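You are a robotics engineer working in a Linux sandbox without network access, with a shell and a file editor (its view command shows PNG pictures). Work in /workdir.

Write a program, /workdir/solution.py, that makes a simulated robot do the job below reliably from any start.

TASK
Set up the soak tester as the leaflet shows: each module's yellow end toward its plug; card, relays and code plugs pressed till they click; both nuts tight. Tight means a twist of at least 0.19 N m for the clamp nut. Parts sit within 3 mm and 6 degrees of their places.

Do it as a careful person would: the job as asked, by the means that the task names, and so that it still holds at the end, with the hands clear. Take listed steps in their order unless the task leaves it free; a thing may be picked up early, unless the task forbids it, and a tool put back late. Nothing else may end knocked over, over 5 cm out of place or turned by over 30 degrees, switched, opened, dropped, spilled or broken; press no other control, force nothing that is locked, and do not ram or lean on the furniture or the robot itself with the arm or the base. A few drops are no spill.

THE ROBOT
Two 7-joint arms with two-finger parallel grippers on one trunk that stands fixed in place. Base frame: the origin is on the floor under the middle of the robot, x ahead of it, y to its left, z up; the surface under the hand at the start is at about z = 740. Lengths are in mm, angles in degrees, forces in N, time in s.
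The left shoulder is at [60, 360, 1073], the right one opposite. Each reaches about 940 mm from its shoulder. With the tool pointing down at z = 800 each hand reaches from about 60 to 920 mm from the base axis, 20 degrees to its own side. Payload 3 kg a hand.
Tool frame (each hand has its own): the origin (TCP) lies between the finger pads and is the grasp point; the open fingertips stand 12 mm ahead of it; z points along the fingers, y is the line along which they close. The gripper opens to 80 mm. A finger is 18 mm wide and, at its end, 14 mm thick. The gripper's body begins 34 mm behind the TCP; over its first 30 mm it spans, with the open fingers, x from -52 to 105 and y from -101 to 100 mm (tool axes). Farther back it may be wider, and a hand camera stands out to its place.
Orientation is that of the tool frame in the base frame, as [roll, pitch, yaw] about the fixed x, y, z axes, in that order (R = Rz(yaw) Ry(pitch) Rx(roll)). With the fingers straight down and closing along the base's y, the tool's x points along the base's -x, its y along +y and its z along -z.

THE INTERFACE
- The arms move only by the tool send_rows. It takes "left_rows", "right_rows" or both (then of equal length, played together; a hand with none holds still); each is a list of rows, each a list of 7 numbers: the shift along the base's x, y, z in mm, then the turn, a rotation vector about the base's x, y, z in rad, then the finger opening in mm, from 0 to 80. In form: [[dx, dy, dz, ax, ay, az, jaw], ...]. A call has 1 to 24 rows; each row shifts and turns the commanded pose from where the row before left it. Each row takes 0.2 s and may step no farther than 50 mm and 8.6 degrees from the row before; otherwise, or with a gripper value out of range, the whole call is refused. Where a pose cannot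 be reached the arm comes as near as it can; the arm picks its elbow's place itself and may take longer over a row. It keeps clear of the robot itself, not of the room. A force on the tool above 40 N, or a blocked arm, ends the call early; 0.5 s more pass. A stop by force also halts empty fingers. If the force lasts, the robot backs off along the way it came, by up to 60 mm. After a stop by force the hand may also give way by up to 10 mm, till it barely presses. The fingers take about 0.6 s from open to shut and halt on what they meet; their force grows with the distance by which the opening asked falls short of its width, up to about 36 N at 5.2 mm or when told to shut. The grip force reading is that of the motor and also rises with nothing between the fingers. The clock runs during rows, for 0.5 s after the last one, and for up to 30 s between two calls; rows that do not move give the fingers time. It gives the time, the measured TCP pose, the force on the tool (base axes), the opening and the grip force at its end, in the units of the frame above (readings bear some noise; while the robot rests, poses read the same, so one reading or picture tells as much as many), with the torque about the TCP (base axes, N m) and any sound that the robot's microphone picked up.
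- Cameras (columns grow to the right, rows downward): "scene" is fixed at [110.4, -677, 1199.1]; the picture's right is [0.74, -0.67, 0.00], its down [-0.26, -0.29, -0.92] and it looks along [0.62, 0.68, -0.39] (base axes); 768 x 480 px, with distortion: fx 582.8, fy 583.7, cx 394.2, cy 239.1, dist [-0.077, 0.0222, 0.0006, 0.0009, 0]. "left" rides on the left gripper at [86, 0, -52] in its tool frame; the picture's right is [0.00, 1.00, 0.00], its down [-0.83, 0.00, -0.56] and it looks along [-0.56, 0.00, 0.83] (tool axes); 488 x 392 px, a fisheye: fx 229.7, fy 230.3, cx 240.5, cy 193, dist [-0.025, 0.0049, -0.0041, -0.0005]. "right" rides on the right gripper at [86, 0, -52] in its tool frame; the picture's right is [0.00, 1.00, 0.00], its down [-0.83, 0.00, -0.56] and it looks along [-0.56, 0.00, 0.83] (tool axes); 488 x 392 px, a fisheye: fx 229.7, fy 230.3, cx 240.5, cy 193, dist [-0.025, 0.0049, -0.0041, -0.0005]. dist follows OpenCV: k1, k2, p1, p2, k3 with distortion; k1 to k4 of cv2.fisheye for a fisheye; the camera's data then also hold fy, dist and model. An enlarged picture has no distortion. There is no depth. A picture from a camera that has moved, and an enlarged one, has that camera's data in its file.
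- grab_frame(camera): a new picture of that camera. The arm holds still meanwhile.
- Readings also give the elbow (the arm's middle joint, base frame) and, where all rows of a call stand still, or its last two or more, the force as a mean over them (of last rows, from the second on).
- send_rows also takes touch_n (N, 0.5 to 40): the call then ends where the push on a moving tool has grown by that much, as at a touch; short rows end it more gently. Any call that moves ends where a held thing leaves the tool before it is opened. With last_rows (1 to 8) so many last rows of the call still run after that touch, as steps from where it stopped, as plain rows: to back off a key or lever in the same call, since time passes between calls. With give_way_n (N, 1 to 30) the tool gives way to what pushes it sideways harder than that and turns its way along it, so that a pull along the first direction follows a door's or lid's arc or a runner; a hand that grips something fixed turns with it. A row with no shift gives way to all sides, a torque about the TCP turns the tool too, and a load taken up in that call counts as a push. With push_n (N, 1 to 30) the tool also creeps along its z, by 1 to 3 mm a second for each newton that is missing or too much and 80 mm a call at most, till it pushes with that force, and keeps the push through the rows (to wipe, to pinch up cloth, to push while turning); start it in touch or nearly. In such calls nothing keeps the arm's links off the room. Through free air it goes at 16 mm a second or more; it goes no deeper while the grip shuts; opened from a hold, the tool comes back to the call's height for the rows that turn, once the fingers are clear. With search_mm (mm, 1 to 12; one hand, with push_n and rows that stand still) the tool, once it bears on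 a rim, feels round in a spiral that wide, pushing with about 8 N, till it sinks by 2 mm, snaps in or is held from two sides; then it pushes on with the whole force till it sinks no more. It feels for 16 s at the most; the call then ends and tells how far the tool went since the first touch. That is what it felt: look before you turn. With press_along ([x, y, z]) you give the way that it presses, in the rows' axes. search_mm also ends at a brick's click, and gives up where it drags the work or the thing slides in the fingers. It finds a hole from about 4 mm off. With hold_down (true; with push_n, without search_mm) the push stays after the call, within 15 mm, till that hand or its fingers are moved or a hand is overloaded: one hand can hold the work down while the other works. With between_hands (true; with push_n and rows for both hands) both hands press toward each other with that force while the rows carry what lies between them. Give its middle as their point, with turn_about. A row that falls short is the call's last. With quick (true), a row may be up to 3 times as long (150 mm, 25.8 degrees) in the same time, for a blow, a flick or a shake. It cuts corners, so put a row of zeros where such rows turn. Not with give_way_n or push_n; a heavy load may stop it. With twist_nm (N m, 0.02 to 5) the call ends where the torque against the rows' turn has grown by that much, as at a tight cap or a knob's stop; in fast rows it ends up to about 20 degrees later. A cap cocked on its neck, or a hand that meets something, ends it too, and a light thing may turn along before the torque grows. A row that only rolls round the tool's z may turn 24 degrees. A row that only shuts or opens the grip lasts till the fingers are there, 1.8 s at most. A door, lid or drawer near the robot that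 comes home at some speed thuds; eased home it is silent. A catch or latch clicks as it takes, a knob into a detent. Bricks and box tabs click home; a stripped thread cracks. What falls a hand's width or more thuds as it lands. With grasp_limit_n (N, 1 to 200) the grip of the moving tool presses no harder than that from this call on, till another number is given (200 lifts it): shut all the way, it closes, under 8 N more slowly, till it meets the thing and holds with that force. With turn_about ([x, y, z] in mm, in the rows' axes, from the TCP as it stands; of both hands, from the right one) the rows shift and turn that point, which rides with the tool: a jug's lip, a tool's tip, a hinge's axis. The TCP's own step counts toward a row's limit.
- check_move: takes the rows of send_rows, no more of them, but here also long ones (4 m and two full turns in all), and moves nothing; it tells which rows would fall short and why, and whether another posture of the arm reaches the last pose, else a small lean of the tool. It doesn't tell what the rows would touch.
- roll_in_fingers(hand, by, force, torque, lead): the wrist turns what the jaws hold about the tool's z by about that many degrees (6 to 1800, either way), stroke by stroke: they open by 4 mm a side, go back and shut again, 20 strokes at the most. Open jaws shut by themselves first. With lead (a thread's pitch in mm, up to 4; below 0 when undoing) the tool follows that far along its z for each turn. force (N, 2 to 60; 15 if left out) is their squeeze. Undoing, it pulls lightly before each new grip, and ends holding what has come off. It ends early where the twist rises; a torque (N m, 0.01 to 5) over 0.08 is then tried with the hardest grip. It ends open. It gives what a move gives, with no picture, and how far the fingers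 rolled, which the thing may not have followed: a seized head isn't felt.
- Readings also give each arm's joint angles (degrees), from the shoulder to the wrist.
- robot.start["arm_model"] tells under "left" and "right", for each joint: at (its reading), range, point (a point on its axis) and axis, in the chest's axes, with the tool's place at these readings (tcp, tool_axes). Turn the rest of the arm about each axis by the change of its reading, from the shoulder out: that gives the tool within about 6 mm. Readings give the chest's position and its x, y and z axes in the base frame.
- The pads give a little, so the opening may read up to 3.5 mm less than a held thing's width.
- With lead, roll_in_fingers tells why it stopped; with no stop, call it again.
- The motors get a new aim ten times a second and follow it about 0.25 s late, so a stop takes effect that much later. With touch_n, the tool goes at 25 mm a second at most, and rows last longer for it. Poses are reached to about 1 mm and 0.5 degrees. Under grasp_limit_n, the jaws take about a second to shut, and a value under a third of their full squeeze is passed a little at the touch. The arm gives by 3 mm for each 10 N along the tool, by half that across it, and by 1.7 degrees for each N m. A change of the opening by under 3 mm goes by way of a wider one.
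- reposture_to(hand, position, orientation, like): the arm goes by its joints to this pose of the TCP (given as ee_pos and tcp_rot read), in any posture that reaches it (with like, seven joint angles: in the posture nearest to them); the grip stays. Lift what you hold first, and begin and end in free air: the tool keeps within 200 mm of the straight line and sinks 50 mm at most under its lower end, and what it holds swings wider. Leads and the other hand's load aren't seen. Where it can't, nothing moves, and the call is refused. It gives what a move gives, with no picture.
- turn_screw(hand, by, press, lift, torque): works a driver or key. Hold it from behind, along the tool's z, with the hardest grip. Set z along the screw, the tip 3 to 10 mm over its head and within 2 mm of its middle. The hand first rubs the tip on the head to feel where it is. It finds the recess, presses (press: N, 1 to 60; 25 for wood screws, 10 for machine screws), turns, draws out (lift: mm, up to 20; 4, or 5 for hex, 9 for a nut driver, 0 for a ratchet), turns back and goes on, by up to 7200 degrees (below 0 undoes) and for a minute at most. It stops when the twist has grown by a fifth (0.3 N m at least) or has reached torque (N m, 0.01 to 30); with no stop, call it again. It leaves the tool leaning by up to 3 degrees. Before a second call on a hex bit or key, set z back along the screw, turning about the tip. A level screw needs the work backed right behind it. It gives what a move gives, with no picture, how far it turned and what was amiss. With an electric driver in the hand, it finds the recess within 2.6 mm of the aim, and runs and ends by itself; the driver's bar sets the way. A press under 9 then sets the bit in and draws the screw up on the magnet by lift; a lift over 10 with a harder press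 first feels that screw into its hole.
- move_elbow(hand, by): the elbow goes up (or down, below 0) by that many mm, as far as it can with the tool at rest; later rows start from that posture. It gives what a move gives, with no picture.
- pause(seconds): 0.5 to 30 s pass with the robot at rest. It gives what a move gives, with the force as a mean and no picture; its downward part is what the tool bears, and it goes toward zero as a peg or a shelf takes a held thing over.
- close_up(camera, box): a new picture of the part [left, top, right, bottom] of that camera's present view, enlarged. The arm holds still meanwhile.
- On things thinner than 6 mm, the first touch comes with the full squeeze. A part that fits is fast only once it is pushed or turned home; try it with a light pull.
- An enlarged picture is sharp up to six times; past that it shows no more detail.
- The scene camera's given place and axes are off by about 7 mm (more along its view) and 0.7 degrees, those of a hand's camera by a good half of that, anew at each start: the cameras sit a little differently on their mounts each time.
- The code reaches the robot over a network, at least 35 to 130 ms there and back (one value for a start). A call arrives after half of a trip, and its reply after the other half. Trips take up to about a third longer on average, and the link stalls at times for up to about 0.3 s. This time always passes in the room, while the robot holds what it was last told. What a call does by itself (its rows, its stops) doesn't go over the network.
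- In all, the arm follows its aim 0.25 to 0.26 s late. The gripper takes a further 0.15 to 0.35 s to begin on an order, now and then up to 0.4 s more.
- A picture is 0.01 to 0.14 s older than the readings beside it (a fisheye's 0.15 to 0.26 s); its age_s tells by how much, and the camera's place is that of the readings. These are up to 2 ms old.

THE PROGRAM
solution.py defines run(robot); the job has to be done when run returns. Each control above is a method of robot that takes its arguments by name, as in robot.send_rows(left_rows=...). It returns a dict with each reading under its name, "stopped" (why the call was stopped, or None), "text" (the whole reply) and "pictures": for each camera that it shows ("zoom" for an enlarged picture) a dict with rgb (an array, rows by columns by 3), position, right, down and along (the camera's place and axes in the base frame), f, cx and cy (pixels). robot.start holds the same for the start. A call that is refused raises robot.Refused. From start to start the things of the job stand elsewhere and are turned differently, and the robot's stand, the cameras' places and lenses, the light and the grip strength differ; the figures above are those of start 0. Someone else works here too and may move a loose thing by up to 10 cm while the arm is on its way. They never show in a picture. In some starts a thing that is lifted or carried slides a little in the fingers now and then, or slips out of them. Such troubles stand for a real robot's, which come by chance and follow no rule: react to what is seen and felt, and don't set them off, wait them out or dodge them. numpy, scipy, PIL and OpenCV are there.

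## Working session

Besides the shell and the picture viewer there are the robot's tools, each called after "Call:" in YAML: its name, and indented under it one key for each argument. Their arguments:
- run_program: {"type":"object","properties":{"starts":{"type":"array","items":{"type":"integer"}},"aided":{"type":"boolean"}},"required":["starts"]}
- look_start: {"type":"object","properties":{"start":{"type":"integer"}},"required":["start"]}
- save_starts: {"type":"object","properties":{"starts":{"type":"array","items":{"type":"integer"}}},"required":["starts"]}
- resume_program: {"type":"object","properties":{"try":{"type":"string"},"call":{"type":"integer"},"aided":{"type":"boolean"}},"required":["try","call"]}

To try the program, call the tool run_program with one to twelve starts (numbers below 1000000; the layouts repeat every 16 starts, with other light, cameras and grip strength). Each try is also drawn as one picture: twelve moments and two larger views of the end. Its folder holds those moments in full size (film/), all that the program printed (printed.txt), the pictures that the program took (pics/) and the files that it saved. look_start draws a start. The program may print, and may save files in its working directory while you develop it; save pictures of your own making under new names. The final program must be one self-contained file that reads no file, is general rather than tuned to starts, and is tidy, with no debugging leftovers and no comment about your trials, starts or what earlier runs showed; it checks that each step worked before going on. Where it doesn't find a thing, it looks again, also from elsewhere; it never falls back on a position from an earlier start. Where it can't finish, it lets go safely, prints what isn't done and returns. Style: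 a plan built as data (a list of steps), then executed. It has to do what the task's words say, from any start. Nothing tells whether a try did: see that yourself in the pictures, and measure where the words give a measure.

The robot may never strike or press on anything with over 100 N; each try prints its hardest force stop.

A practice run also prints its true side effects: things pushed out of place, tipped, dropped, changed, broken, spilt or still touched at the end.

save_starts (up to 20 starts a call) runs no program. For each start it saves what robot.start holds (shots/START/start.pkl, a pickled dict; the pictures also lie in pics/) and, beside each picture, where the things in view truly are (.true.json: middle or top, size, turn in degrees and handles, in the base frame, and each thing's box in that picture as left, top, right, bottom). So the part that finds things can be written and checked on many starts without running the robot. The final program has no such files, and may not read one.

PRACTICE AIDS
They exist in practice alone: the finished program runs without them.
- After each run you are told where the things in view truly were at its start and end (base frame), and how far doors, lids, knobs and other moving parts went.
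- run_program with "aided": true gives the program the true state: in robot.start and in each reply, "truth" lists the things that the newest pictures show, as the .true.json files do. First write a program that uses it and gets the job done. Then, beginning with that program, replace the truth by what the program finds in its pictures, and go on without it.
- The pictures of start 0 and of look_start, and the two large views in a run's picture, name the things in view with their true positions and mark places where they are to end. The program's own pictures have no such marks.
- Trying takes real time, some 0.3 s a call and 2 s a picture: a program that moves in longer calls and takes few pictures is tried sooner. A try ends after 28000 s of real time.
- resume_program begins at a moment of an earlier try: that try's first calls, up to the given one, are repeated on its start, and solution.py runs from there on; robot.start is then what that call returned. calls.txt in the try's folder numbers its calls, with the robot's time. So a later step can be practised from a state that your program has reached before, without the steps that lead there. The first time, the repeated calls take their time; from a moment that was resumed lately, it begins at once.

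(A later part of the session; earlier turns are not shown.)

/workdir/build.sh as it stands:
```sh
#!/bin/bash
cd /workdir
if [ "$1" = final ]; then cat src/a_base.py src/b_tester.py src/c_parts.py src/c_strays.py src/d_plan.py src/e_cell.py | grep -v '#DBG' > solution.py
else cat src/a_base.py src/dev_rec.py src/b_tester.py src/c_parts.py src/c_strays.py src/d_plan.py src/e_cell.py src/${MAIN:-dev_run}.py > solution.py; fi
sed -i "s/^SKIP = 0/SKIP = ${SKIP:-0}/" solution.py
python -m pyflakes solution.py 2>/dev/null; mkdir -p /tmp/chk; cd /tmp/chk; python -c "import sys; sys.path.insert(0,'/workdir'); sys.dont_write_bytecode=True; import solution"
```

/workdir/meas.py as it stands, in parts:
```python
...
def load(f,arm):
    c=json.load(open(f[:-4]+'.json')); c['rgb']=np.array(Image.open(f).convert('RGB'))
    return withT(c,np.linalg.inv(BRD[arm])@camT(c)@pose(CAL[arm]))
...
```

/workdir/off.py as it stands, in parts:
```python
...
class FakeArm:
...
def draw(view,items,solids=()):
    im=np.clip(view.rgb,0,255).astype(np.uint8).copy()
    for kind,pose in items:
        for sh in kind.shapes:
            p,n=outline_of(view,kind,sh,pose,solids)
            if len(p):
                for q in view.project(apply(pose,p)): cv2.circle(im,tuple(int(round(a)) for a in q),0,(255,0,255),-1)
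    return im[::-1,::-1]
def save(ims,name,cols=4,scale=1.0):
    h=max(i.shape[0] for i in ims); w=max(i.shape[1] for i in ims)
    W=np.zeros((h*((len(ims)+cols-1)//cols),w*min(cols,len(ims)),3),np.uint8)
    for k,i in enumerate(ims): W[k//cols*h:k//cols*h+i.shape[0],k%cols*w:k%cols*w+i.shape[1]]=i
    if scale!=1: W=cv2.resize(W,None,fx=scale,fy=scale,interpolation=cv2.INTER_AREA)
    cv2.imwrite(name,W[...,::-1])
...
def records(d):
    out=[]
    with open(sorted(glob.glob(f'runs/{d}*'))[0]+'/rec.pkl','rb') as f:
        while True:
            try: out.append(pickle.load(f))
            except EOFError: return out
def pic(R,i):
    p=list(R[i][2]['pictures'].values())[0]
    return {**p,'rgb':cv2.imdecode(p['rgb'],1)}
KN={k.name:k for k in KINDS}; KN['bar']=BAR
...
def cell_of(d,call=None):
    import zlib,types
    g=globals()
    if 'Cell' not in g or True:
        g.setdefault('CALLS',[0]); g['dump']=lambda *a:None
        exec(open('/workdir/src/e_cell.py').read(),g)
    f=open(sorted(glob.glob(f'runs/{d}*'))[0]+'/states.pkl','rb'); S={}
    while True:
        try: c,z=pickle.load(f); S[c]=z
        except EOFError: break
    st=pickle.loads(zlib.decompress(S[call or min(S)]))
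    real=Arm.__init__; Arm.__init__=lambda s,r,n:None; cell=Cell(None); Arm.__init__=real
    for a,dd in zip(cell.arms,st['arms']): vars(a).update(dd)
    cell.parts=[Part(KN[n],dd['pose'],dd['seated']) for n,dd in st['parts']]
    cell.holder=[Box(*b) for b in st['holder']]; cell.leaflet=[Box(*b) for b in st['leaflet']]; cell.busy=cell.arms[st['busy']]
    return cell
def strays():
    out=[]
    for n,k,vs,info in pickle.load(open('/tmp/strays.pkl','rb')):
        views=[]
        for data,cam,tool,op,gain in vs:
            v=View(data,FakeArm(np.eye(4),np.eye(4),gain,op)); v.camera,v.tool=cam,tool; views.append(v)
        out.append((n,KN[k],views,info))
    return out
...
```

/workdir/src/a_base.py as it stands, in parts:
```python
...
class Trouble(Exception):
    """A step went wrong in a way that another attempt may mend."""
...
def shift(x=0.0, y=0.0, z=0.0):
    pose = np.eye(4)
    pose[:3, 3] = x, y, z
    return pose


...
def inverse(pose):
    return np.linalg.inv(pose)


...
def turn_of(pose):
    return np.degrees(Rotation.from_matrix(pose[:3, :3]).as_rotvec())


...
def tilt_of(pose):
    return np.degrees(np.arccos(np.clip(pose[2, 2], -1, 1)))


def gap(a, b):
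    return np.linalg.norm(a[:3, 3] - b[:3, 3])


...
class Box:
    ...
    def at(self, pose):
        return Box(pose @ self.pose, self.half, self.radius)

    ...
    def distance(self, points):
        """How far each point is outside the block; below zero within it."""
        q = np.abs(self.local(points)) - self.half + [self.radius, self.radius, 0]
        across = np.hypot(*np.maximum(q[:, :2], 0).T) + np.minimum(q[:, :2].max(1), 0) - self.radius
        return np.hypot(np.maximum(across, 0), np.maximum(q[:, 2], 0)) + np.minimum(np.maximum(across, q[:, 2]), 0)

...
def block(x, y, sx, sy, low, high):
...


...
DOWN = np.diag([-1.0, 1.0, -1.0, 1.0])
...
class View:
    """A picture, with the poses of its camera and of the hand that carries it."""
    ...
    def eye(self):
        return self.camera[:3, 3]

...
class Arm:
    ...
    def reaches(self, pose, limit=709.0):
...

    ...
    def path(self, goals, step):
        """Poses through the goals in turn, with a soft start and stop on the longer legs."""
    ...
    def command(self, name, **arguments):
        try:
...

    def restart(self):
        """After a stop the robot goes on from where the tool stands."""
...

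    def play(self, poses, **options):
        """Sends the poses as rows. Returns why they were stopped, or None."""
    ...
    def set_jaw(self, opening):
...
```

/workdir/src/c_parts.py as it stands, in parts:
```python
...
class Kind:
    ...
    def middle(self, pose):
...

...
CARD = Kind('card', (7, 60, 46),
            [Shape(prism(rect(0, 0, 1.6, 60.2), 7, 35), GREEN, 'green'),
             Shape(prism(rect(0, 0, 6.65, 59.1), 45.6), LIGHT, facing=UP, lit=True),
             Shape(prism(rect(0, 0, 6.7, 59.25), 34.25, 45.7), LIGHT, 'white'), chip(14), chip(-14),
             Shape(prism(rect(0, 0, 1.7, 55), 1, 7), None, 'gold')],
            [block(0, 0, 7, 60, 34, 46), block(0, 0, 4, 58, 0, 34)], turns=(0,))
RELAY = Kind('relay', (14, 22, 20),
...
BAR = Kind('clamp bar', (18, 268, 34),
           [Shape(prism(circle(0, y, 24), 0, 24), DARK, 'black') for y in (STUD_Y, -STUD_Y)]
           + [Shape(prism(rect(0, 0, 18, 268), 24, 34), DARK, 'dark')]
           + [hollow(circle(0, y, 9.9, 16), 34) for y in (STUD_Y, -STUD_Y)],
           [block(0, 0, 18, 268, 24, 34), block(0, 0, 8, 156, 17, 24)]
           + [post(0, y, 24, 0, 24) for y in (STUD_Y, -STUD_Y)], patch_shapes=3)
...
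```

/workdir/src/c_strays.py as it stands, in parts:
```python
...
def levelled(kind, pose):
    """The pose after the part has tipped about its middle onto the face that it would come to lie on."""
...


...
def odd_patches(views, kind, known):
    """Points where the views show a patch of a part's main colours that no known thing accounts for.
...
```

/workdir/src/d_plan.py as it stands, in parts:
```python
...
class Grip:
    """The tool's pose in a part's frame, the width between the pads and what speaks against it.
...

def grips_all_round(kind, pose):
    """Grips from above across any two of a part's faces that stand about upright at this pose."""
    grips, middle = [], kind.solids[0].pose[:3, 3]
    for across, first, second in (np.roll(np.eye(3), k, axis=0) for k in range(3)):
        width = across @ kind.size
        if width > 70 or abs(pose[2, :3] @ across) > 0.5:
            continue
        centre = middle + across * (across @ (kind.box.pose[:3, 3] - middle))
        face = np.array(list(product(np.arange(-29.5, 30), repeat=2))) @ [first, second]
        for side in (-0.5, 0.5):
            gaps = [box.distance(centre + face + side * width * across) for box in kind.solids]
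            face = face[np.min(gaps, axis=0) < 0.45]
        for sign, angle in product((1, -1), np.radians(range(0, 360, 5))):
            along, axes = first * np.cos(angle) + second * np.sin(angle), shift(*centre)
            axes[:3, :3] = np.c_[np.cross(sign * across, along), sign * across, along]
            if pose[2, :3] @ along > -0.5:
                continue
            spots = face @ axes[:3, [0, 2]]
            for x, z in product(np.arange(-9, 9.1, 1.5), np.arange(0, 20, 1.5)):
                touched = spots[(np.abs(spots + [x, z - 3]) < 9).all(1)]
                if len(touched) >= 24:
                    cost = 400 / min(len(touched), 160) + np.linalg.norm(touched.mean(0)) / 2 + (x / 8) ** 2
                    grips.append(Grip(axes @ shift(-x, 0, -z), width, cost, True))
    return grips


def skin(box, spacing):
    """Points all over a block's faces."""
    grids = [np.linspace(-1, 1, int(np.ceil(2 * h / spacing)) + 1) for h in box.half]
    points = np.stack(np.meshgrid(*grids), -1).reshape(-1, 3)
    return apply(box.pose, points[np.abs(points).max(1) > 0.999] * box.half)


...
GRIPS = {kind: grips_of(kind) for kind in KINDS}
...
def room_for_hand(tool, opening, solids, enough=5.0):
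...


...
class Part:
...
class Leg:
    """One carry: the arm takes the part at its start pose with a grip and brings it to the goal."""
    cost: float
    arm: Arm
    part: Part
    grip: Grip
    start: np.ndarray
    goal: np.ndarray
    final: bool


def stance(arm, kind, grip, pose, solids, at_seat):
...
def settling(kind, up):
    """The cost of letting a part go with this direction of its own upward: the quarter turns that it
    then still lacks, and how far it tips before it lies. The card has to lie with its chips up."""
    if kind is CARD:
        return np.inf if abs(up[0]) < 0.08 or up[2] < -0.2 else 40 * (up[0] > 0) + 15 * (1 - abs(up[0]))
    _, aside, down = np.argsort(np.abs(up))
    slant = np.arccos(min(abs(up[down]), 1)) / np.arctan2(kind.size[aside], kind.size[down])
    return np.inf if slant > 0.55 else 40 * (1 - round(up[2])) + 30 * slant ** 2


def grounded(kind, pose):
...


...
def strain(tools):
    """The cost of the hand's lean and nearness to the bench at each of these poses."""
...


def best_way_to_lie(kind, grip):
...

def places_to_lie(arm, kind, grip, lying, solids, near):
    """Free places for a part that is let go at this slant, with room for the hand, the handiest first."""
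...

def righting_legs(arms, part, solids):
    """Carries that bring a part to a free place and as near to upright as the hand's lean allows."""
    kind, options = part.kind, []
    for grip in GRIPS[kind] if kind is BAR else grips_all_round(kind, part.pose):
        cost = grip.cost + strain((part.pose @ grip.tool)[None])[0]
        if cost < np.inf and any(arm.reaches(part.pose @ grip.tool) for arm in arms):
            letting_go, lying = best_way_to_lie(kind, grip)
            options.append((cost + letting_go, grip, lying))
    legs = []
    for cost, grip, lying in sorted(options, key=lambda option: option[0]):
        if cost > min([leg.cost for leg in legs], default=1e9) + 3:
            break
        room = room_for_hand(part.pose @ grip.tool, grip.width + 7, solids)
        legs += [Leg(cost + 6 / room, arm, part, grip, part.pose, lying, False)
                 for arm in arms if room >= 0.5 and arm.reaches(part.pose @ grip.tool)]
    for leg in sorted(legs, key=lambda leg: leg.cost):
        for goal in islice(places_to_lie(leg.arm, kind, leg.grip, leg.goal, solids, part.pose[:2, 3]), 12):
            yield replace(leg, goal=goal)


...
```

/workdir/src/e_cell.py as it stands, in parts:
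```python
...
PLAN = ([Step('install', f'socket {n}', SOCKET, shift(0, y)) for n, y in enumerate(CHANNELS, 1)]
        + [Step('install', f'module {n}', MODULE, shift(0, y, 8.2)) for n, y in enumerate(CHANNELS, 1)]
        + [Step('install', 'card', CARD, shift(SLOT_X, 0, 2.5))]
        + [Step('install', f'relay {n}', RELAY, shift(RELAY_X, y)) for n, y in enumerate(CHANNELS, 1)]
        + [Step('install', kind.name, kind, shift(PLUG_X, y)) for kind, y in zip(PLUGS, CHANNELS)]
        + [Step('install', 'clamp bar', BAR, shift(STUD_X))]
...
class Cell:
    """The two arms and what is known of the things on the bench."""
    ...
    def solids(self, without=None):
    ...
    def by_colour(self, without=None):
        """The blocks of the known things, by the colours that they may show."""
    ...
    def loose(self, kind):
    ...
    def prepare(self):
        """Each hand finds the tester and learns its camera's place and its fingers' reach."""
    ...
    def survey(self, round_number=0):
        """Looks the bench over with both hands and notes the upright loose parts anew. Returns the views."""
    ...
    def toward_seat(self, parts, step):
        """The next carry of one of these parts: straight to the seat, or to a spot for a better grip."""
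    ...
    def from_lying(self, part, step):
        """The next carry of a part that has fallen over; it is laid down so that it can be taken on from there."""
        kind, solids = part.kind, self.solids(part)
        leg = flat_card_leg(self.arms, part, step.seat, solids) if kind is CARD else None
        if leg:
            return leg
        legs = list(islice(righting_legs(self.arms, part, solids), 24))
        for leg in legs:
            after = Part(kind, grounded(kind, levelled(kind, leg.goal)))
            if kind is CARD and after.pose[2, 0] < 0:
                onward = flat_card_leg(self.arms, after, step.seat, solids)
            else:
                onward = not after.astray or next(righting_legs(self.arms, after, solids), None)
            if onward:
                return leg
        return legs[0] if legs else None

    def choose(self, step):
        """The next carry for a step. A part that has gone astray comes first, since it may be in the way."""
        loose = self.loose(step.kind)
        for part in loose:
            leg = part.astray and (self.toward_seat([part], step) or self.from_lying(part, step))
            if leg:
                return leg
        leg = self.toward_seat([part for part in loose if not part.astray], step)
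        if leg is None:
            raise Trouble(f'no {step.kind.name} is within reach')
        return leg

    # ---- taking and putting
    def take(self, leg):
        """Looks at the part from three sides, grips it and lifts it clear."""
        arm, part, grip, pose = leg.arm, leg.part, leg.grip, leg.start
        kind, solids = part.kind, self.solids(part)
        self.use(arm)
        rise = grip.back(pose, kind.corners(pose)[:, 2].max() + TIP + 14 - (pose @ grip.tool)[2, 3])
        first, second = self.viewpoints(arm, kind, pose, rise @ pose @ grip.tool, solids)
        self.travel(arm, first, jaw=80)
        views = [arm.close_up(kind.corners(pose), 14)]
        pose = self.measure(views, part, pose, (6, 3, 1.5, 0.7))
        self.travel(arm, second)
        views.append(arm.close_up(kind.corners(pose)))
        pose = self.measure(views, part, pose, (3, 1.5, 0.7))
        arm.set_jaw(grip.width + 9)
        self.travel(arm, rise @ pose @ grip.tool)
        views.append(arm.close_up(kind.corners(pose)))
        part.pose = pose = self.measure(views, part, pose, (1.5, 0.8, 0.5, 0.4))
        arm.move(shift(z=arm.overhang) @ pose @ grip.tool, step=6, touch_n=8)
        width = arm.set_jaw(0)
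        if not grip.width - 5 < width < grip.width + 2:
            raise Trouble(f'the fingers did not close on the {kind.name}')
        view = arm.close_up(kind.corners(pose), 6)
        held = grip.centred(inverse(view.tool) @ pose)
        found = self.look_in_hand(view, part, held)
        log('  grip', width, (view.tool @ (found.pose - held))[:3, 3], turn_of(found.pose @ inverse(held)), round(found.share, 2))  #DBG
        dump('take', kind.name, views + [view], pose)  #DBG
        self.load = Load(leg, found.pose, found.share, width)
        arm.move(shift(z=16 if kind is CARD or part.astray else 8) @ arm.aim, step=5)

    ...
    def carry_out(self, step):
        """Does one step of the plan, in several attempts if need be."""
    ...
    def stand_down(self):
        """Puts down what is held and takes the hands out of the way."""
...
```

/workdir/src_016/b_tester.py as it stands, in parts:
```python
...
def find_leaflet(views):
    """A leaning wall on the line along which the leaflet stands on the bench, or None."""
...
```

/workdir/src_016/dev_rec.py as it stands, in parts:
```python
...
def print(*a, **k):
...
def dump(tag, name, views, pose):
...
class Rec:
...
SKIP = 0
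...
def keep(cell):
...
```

```bash
cd /workdir && python - <<'EOF'
s=open('off.py').read()
s=s.replace("cell.parts=[Part(KN[n],dd['pose'],dd['seated']) for n,dd in st['parts']]","cell.parts=[Part(KN[n],dd['pose'],dd['seated']) for n,dd in st['parts']]; cell.lost_near={}")
open('off.py','w').write(s)
EOF
cat > t3.py <<'EOF'
from off import *
import off,sys
L=pickle.load(open('/tmp/located.pkl','rb'))
cell=cell_of('016_start21'); PLAN=off.PLAN
holder=cell.holder; cell.holder=[]
for i in [int(a) for a in sys.argv[1:]] or range(len(L)):
    name,pose,kn=L[i]
    if pose is None: continue
    kind=KN[name]
    seats=[s for s in PLAN if s.kind is kind and not any(KN[a] is kind and gap(p,s.seat)<1 for a,p in kn)]
    step=seats[0]
    part=Part(kind,pose)
    cell.parts=[Part(KN[a],p,True) for a,p in kn]+[part]
    t=time.time(); txt=[]
    for k in range(5):
        try: leg=cell.choose(step)
        except Trouble: txt.append('NONE'); break
        a,b=leg.start@leg.grip.tool,leg.goal@leg.grip.tool
        txt.append(f"{leg.arm.name[0]}{'F' if leg.final else ''} c{leg.cost:.0f} lean {tilt_of(a@DOWN):.0f}>{tilt_of(b@DOWN):.0f} up{tilt_of(leg.goal):.0f}")
        if leg.final: break
        part.pose=grounded(kind,levelled(kind,leg.goal))
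    print(i,name,kind.middle(pose).round(),round(tilt_of(pose)),' | '.join(txt),f'{time.time()-t:.0f}s',flush=True)
EOF
sleep 200; cat /tmp/t_out.txt; pgrep -f "python t.py"
```

```text
(no output)
```

```bash
cd /workdir && ls -la /tmp/located.pkl /tmp/t_out.txt; ps aux | grep python | head -3
```

```text
-rw-r--r-- 1 agent agent 191173 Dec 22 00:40 /tmp/located.pkl
-rw-r--r-- 1 agent agent      0 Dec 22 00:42 /tmp/t_out.txt
agent     5957  0.0  0.0   4320  2664 ?        S    00:49   0:00 grep python
```

```bash
cd /workdir && cat > src/dev_fault.py <<'EOF'


FAULT = {'socket': 0.3, 'module': 0.3, 'card': 0.9, 'relay': 0.3, 'clamp bar': 0.4, 'nut': 0.4}
def run(robot):
    robot = Rec(robot)
    cell = Cell(robot)
    cell.prepare()
    cell.survey()
    rng = np.random.default_rng(int(abs(cell.arms[0].correction[0, 3]) * 1e6))
    real_travel, dropped = cell.travel, []
    def travel(arm, goal, jaw=None):
        load = cell.load
        if not load or rng.random() > FAULT.get(load.leg.part.kind.name, 0.4) * 0.25 ** dropped.count(step.name):
            return real_travel(arm, goal, jaw)
        dropped.append(step.name)
        real = arm.move; got = []
        arm.move = lambda *goals, **kw: got.extend(goals)
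        real_travel(arm, goal); del arm.move
        poses = arm.path(got, 25); k = int(rng.integers(min(2, len(poses) - 1), max(len(poses) - 1, 3)))
        axes = arm.frame[:3, :3]; poses = poses[:min(k + 4, len(poses))]
        if len(poses) > 24: arm.play(poses[:-24]); k -= len(poses) - 24; poses = poses[-24:]
        rows = [np.r_[axes @ (b - a)[:3, 3], axes @ np.radians(turn_of(b @ inverse(a))), 0 if i < k else load.width + 3] for i, (a, b) in enumerate(zip([arm.aim, *poses], poses))]
        arm.command('send_rows', **{f'{arm.name}_rows': np.round(rows, 5).tolist()}); arm.restart()
        arm.set_jaw(load.width + 6)
        raise Trouble('test drop')
    cell.travel = travel
    try:
        for step in PLAN[SKIP:]:
            keep(cell)
            cell.carry_out(step)
    except Trouble as trouble:
        print('NOT DONE', trouble)
    cell.stand_down()
EOF
sleep 120; cat /tmp/t_out.txt; ps aux | grep "t.py" | head -1
```

```text
42 clamp bar NONE
44 card [-0.5 -0.7 -0.2] 59 61
agent     5977  0.0  0.0   4320  2612 ?        S    00:51   0:00 grep t.py
```

```bash
cd /workdir && python t3.py 2>&1 | tail -60
```

```text
Still running in the background as job /tmp/bash_jobs.1000/d8d48a3aefbc (pid 5991).
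```

```bash
cat /tmp/bash_jobs.1000/d8d48a3aefbc/stdout
```

```text
0 socket [-91.  77.  -8.] 0 lF c3 lean 8>8 up0 0s
1 socket [-94. 151.  -8.] 0 l c2 lean 0>0 up0 | lF c9 lean 8>8 up0 12s
2 module [-98. 115. -10.] 0 rF c8 lean 20>20 up0 1s
3 card [103.  -8.  -4.] 106 NONE 2s
4 relay [-108.   16.   -4.] 0 lF c4 lean 16>16 up0 0s
5 relay [44.  2. 11.] 90 r c50 lean 10>10 up90 | l c13 lean 50>30 up10 | lF c5 lean 16>16 up0 21s
6 relay [-6. -6. 10.] 0 lF c15 lean 16>16 up0 1s
7 yellow plug [-106.  -75.   -5.] 0 rF c1 lean 0>0 up0 0s
8 clamp bar [-54.  -2.  17.] 0 l c2 lean 0>0 up0 | rF c6 lean 8>8 up0 4s
9 socket [-108.  -22.   -8.] 0 rF c7 lean 4>4 up0 2s
10 module [ -4. 105.   8.] 90 l c48 lean 5>5 up90 | l c19 lean 50>20 up20 | rF c8 lean 4>4 up0 26s
11 module [ -1. -21.   4.] 0 rF c8 lean 4>4 up0 1s
12 module [-79. 113.  -6.] 90 NONE 33s
13 card [  79. -206.   -1.] 86 r c24 lean 36>40 up90 | lF c26 lean 50>40 up0 18s
14 relay [  64. -153.   -3.] 90 r c55 lean 5>5 up90 | r c19 lean 35>30 up25 | rF c12 lean 25>25 up0 23s
15 relay [-36. -93.  11.] 0 lF c11 lean 25>25 up0 1s
16 yellow plug [-123.  -96.   -5.] 0 rF c0 lean 0>0 up0 0s
17 module [-76.  15.  -1.] 90 l c19 lean 25>50 up15 | rF c10 lean 0>0 up0 12s
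18 card [69. -6. 30.] 9 rF c6 lean 29>30 up0 0s
19 relay [-113.  -51.   -4.] 0 rF c4 lean 16>16 up0 0s
20 relay [ -25. -191.   -4.] 0 rF c4 lean 16>16 up0 0s
21 socket [-31.  92.  14.] 19 rF c8 lean 25>8 up0 2s
22 module [-91. -37.  -8.] 180 l c73 lean 25>60 up95 | r c15 lean 35>25 up30 | rF c2 lean 4>4 up0 15s
23 card [  52. -313.    2.] 85 r c8 lean 0>5 up80 | lF c26 lean 50>40 up0 10s
24 relay [ 2. 22. 10.] 0 lF c10 lean 16>16 up0 1s
25 relay [ -99. -287.   -4.] 0 rF c11 lean 25>25 up0 0s
26 red plug [-42. -52.   6.] 90 r c25 lean 15>15 up60 | l c17 lean 5>25 up60 | l c17 lean 5>25 up60 | l c17 lean 5>25 up60 | l c17 lean 5>25 up60 49s
27 clamp bar [-83.  -1.   2.] 0 rF c7 lean 4>4 up0 0s
28 socket [-77. -22.   1.] 23 l c1 lean 27>4 up0 | rF c9 lean 8>8 up0 19s
29 socket [-85. -74.   6.] 19 rF c9 lean 13>8 up0 3s
30 module [ 57. 368. -10.] 0 lF c2 lean 12>12 up0 0s
31 module [-151.   34.  -10.] 0 rF c1 lean 4>4 up0 0s
32 card [ 88. -64.   0.] 113 r c20 lean 28>40 up100 | lF c28 lean 50>40 up0 11s
33 clamp bar [-188.   11.    2.] 0 rF c4 lean 4>4 up0 0s
34 socket [-138.   66.   -8.] 0 rF c9 lean 8>8 up0 3s
35 socket [-70. 181.  -8.] 0 lF c14 lean 30>30 up0 3s
36 card [  98. -199.  -11.] 85 r c16 lean 20>10 up95 | rF c26 lean 50>40 up0 8s
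37 relay [-91.  23.  -4.] 0 lF c4 lean 16>16 up0 0s
38 relay [ 29. -26.  11.] 66 r c17 lean 9>15 up60 | r c17 lean 0>30 up60 | r c17 lean 0>30 up60 | r c17 lean 0>30 up60 | r c17 lean 0>30 up60 60s
39 relay [-74. -71.  -4.] 0 lF c15 lean 25>25 up0 1s
40 yellow plug [-52. -35.   8.] 90 l c17 lean 50>25 up15 | lF c1 lean 0>0 up0 8s
41 red plug [-135.  -42.   -5.] 0 lF c1 lean 0>0 up0 0s
43 socket [-97.  56.  -8.] 0 lF c3 lean 8>8 up0 0s
44 card [  92. -106.   -2.] 59 rF c12 lean 14>45 up0 11s
45 relay [41. -2. 11.] 90 r c50 lean 10>10 up90 | r c13 lean 50>30 up10 | lF c4 lean 16>16 up0 19s
46 relay [  17. -159.   -3.] 90 r c60 lean 5>5 up90 | l c13 lean 50>30 up10 | rF c11 lean 25>25 up0 45s
47 relay [ -40. -231.   -4.] 0 rF c12 lean 25>25 up0 0s
48 yellow plug [ -70. -283.   -6.] 0 rF c1 lean 0>0 up0 0s
49 red plug [-73.   7.  -8.] 90 l c18 lean 0>30 up60 | l c17 lean 5>25 up60 | l c17 lean 5>25 up60 | l c17 lean 5>25 up60 | l c17 lean 5>25 up60 42s
50 clamp bar [-164.  199.    2.] 0 rF c4 lean 0>0 up0 0s
51 module [-49.  59.   4.] 0 rF c11 lean 0>0 up0 1s
52 card [  61. -182.    4.] 86 r c9 lean 6>0 up90 | lF c26 lean 50>40 up0 12s
53 relay [34. 24. 16.] 33 r c8 lean 13>20 up0 | rF c5 lean 16>16 up0 11s
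54 relay [-80. -80.  -7.] 90 r c47 lean 0>0 up90 | l c17 lean 0>30 up60 | l c17 lean 0>30 up60 | l c17 lean 0>30 up60 | l c17 lean 0>30 up60 87s
55 yellow plug [ -89. -233.   -5.] 0 rF c17 lean 0>0 up0 6s
```

```bash
cd /workdir && python - <<'EOF'
def sub(path, old, new):
    s=open(path).read()
    assert s.count(old)==1, (path, s.count(old), old[:60])
    open(path,'w').write(s.replace(old,new))
sub('src/d_plan.py','40 * (1 - round(up[2])) + 30','40 * (1 - np.sign(up[2]) * (down == 2)) + 30')
EOF
cat > t4.py <<'EOF'
from off import *
import off,sys
L=pickle.load(open('/tmp/located.pkl','rb')); S=strays()
cell=cell_of('016_start21'); cell.holder=[]
ims=[]
for i in (3,12):
    name,pose,kn=L[i]; kind=KN[name]; part=Part(kind,pose)
    cell.parts=[Part(KN[a],p,True) for a,p in kn]+[part]; solids=cell.solids(part)
    print(i,pose.round(2))
    G=grips_all_round(kind,pose); print(len(G))
    rows=[]
    for g in G:
        t=pose@g.tool
        if strain(t[None])[0]<np.inf and any(a.reaches(t) for a in cell.arms):
            rows.append((g,t))
    print(len(rows),'reachable')
    rs=sorted([(room_for_hand(t,g.width+7,solids),g.width,round(g.cost,1),round(tilt_of(t@DOWN)),best_way_to_lie(kind,g)[0]) for g,t in rows[::3]],reverse=True)
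    print(np.array(rs[:5]))
    ims+=[cv2.resize(draw(v,[(kind,pose)],solids),(300,300),interpolation=cv2.INTER_AREA) for v in S[i][2]]
save(ims,'/tmp/a.png')
EOF
python t4.py; python t3.py 26 38 49 54
```

```text
3 [[-0.27 -0.03  0.96 80.41]
 [-0.01  1.    0.03 -8.37]
 [-0.96 -0.   -0.28  2.04]
 [ 0.    0.    0.    1.  ]]
12014
0 reachable
[]
12 [[  0.54  -0.    -0.84 -76.  ]
 [ -0.84  -0.    -0.54 114.89]
 [  0.     1.    -0.    -6.33]
 [  0.     0.     0.     1.  ]]
15106
4792 reachable
[[ 0.28  7.   21.1  15.   41.2 ]
 [ 0.21  7.   18.6  20.   41.36]
 [ 0.2   7.   16.9  55.   42.59]
 [ 0.17  7.   21.6  30.   41.78]
 [ 0.17  7.   15.8  30.   41.78]]
26 red plug [-42. -52.   6.] 90 r c56 lean 15>15 up90 | l c24 lean 20>55 up15 | lF c1 lean 0>0 up0 45s
38 relay [ 29. -26.  11.] 66 r c22 lean 4>55 up15 | lF c5 lean 16>16 up0 4s
49 red plug [-73.   7.  -8.] 90 l c20 lean 25>50 up15 | lF c1 lean 0>0 up0 3s
54 relay [-80. -80.  -7.] 90 r c47 lean 0>0 up90 | l c17 lean 25>50 up15 | rF c11 lean 16>16 up0 25s
```

View /tmp/a.png

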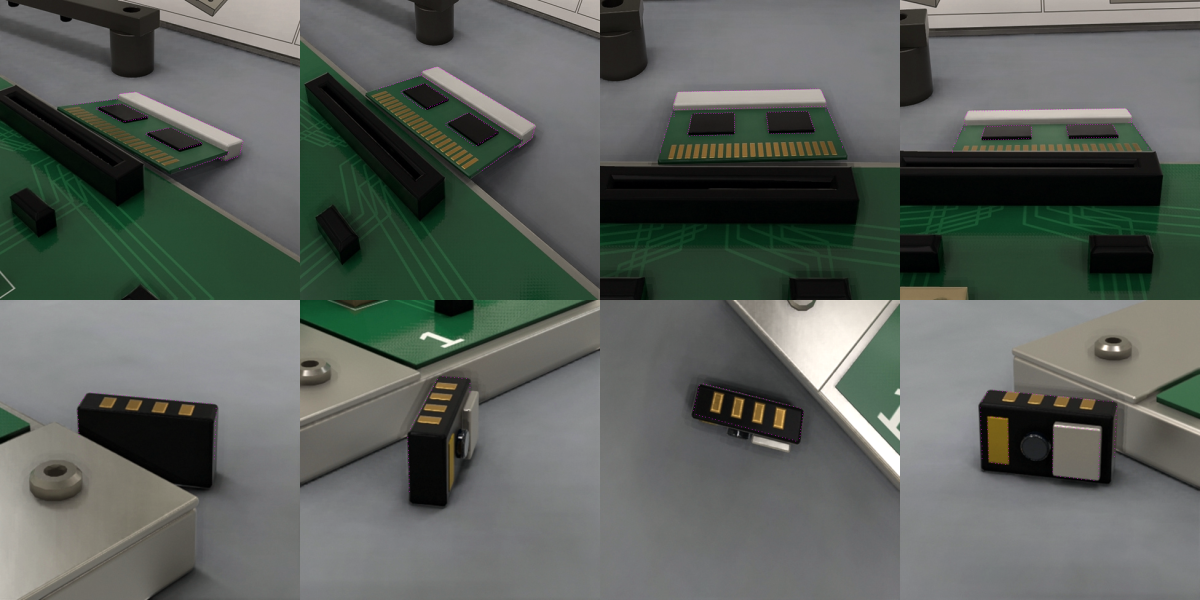

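```bash
cd /workdir && python - <<'EOF'
def sub(path, old, new):
    s=open(path).read()
    assert s.count(old)==1, (path, s.count(old), old[:60])
    open(path,'w').write(s.replace(old,new))
D,E='src/d_plan.py','src/e_cell.py'
s=open(D).read()
a=s.index('def grips_all_round'); b=s.index('def skin(box')
s=s[:a]+'''def grips_all_round(kind, pose):
    """Grips from above across any two of a part's faces that stand about upright at this pose."""
    grips, shifts = [], np.array(list(product(np.arange(-9, 9.1, 1.5), np.arange(0, 20, 1.5))))
    for solid, (across, first, second) in product(kind.solids, (np.roll(np.eye(3), k, axis=0) for k in range(3))):
        width, centre = across @ kind.size, solid.pose[:3, 3]
        if width > 70 or abs(pose[2, :3] @ across) > 0.5 or 2 * across @ solid.half < 0.65 * width:
            continue
        centre = centre + across * (across @ (kind.box.pose[:3, 3] - centre))
        face = np.array(list(product(np.arange(-29.5, 30), repeat=2))) @ [first, second]
        for side in (-0.5, 0.5):
            face = face[np.min([box.distance(centre + face + side * width * across) for box in kind.solids], 0) < 0.45]
        for sign, angle in product((1, -1), np.radians(range(0, 360, 5))):
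            along, axes = first * np.cos(angle) + second * np.sin(angle), shift(*centre)
            axes[:3, :3] = np.c_[np.cross(sign * across, along), sign * across, along]
            if pose[2, :3] @ along > -0.5:
                continue
            spots = face @ axes[:3, [0, 2]]
            touched = (np.abs(spots + shifts[:, None] - [0, 3]) < 9).all(2)
            for (x, z), area, moment in zip(shifts, touched.sum(1), touched @ spots):
                if area >= 24:
                    cost = 400 / min(area, 160) + np.linalg.norm(moment) / area / 2 + (x / 8) ** 2
                    grips.append(Grip(axes @ shift(-x, 0, -z), width, cost, True))
    return grips


'''+s[b:]
a=s.index('def righting_legs')
s=s[:a]+'''def best_play(part, grip, solids):
    """The most room that the fingers can have on both their sides as they come down round a part,
    and by how much wider than the grip they are opened for it."""
    solids = solids + [box.at(part.pose) for box in part.kind.solids]
    best = (-np.inf, None)
    for play in (8, 6, 4):
        if best[0] < play / 2 - 0.6:
            best = max(best, (room_for_hand(part.pose @ grip.tool, grip.width + play, solids), play))
    return best


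def righting_legs(arms, part, solids):
    """Carries that bring a part to a free place and as near to upright as the hand's lean allows."""
    kind, options = part.kind, []
    for grip in GRIPS[kind] if kind is BAR else grips_all_round(kind, part.pose):
        cost = grip.cost + strain((part.pose @ grip.tool)[None])[0]
        if cost < np.inf and any(arm.reaches(part.pose @ grip.tool) for arm in arms):
            letting_go, lying = best_way_to_lie(kind, grip)
            options.append((cost + letting_go, grip, lying))
    legs = []
    for cost, grip, lying in sorted(options, key=lambda option: option[0]):
        if cost > min([leg.cost for leg in legs], default=1e9):
            break
        if room_for_hand(part.pose @ grip.tool, grip.width + 4, solids, 0.6) > 0.5:
            room, play = best_play(part, grip, solids)
            legs += [Leg(cost + 10 / room, arm, part, grip, part.pose, lying, False, play)
                     for arm in arms if room >= 0.5 and arm.reaches(part.pose @ grip.tool)]
    for leg in sorted(legs, key=lambda leg: leg.cost):
        for goal in islice(places_to_lie(leg.arm, kind, leg.grip, leg.goal, solids, part.pose[:2, 3]), 12):
            yield replace(leg, goal=goal)


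def flat_card_leg(arms, part, seat, solids):
    """A carry of a fallen card straight to its slot: the hand leans one way here and the other way there."""
    best, bound = None, np.inf
    for grip in grips_all_round(CARD, part.pose):
        ends = np.array([part.pose, seat]) @ grip.tool
        cost = grip.cost + strain(ends).sum()
        for arm in arms:
            if grip.width == CARD.size[1] and cost < bound and all(map(arm.reaches, ends)):
                rooms = np.array([room_for_hand(tool, grip.width + 8, solids) for tool in ends])
                if rooms.min() >= 0.5 and cost + (3 / rooms).sum() < bound:
                    bound = cost + (3 / rooms).sum()
                    best = Leg(bound, arm, part, grip, part.pose, seat, True, 8)
    return best
'''
open(D,'w').write(s)
sub(D,'''    goal: np.ndarray
    final: bool
''','''    goal: np.ndarray
    final: bool
    play: float = 9.0
''')
sub(D,'''and brings it to the goal."""''','''and brings it to the goal.

    The play is by how much wider than the grip the fingers are as they come down.
    """''')
sub(E,'arm.set_jaw(grip.width + 9)','arm.set_jaw(grip.width + leg.play)')
sub('src/c_parts.py','block(0, 0, 4, 58, 0, 34)]','block(0, 0, 4, 59.4, 0, 34)]')
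sub(E,'''        loose = self.loose(step.kind)
        for part in loose:
            leg = part.astray and (self.toward_seat([part], step) or self.from_lying(part, step))
            if leg:
                return leg
        leg = self.toward_seat([part for part in loose if not part.astray], step)
        if leg is None:
            raise Trouble(f'no {step.kind.name} is within reach')
        return leg
''','''        loose = self.loose(step.kind)
        for parts in [[part] for part in loose if part.astray] + [[part for part in loose if not part.astray]]:
            leg = self.toward_seat(parts, step)
            for part in parts:
                leg = leg or self.from_lying(part, step)
            if leg:
                return leg
        raise Trouble(f'no {step.kind.name} is within reach')
''')
sub(E,'''"""The next carry of a part that has fallen over; it is laid down so that it can be taken on from there."""''','''"""The next carry of a part that has fallen over or is hemmed in; it has to be able to go on from there."""''')
EOF
python t3.py 3 12 13 23 32 36 44 52 5 10 22 40
```

```text
3 card [103.  -8.  -4.] 106 r c23 lean 34>40 up100 | rF c26 lean 50>40 up0 7s
12 module [-79. 113.  -6.] 90 r c70 lean 30>25 up90 | l c20 lean 25>45 up20 | rF c11 lean 4>4 up0 34s
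13 card [  79. -206.   -1.] 86 r c26 lean 36>40 up90 | lF c26 lean 50>40 up0 14s
23 card [  52. -313.    2.] 85 r c9 lean 0>5 up80 | lF c26 lean 50>40 up0 13s
32 card [ 88. -64.   0.] 113 r c21 lean 28>40 up100 | lF c28 lean 50>40 up0 11s
36 card [  98. -199.  -11.] 85 r c18 lean 20>10 up95 | rF c26 lean 50>40 up0 9s
44 card [  92. -106.   -2.] 59 rF c12 lean 14>45 up0 11s
52 card [  61. -182.    4.] 86 r c10 lean 6>0 up90 | lF c26 lean 50>40 up0 12s
5 relay [44.  2. 11.] 90 r c51 lean 15>15 up90 | l c14 lean 50>30 up10 | lF c5 lean 16>16 up0 20s
10 module [ -4. 105.   8.] 90 l c51 lean 5>5 up90 | l c20 lean 25>45 up20 | rF c11 lean 4>4 up0 20s
22 module [-91. -37.  -8.] 180 l c76 lean 25>60 up95 | r c16 lean 35>25 up30 | rF c2 lean 4>4 up0 11s
40 yellow plug [-52. -35.   8.] 90 l c19 lean 50>25 up15 | lF c1 lean 0>0 up0 6s
```

```bash
cd /workdir && cat > t5.py <<'EOF'
from off import *
import off,sys,gc
cell=cell_of('016_start21'); rng=np.random.default_rng(0)
for d in sorted(glob.glob('runs/017_*')):
    name=d.split('/')[1]; R=records(name); c0=cell_of(name) if os.path.getsize(d+'/states.pkl') else None if (os:=__import__('os')) else None
EOF
cat > t5.py <<'EOF'
from off import *
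import off,sys,gc
cell=cell_of('016_start21'); rng=np.random.default_rng(0)
for d in sorted(glob.glob('runs/017_*')):
    name=d.split('/')[1]; R=records(name); sofar=[]; last=None
    with open(d+'/dump.pkl','rb') as f:
        while True:
            try: tag,kn,vs,info=pickle.load(f)
            except EOFError: break
            if tag=='stray': sofar.append((KN[kn],info[0],info[1]['tilt']))
            if tag=='survey':
                last=(vs,info,list(sofar))
                if not sofar: first=info
    vs,info,sofar=last; views=[]
    for call,cam,tool,op,gain in vs:
        if R[call][0]!='close_up': continue
        v=View(pic(R,call),FakeArm(np.eye(4),np.eye(4),gain,op)); v.camera,v.tool=cam,tool; views.append(v)
    cell.leaflet=[b for b in [find_leaflet(views)] if b]; cell.holder=[]
    out=[]
    for kind,c,tilt in sofar:
        cell.parts=[Part(KN[a],p) for a,p in info if not (KN[a] is kind and np.linalg.norm(kind.middle(p)-c)<6)]
        near=c+rng.normal(size=3)*[25,25,0]; spots=[]
        for spot,u in sorted(odd_patches(views,kind,cell.by_colour()),key=lambda p:p[1]+np.linalg.norm(p[0]-near)/80):
            if all(np.linalg.norm(spot-o)>max(kind.size) for o in spots): spots.append(spot)
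        r=[(i,round(np.linalg.norm(s-c))) for i,s in enumerate(spots) if np.linalg.norm(s-c)<max(20,0.6*max(kind.size))]
        out.append(f"{kind.name}/{tilt}:{r[0] if r else 'NONE'}of{len(spots)}")
    print(name,len(cell.leaflet),' '.join(out),flush=True)
    del R,views; gc.collect()
EOF
python t5.py
```

```text
017_start0 1 socket/0:(0, 8)of1 socket/0:(0, 4)of1 module/0:(0, 6)of7 card/106:(0, 2)of11 relay/0:(0, 2)of1 relay/90:(0, 4)of1 relay/0:(0, 2)of1 yellow plug/0:(0, 1)of1 clamp bar/0:(0, 31)of1
017_start10 1 socket/0:(0, 5)of2 module/90:(0, 4)of2 module/0:(0, 8)of2 module/90:(0, 7)of2 card/86:(0, 6)of11 relay/90:(0, 5)of1 relay/0:(0, 2)of1 yellow plug/0:(0, 1)of1
017_start12 1 module/90:(0, 8)of5 card/10:NONEof7 relay/0:(0, 3)of1 relay/0:(0, 3)of1
017_start2 1 socket/19:NONEof1 module/180:(0, 12)of10 card/85:(0, 10)of11 relay/0:(0, 3)of1 relay/0:(0, 2)of1 red plug/90:(0, 3)of1 clamp bar/0:(0, 29)of1
017_start3 1 socket/23:(0, 21)of1 socket/19:(0, 14)of1 module/0:(0, 7)of8 module/0:(0, 8)of8 card/113:(0, 22)of8 clamp bar/0:NONEof0
017_start4 1 socket/0:(0, 12)of2 socket/0:(0, 4)of2 card/85:(0, 9)of12 relay/0:(0, 2)of1 relay/66:(0, 3)of1 relay/0:(0, 2)of1 yellow plug/90:(0, 2)of3 red plug/0:(0, 0)of1 clamp bar/7:(0, 20)of1
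017_start6 1 socket/0:(0, 4)of1 card/61:(0, 20)of9 relay/90:(0, 5)of1 relay/90:(0, 7)of1 relay/0:(0, 2)of1 yellow plug/0:(0, 1)of1 red plug/90:(0, 5)of1 clamp bar/0:NONEof0
017_start8 1 module/0:(0, 10)of5 card/85:(0, 12)of12 relay/33:(0, 12)of1 relay/90:(0, 5)of1 yellow plug/0:(0, 1)of1
```

```bash
cd /workdir && MAIN=dev_fault ./build.sh
```

```text
(no output)
```

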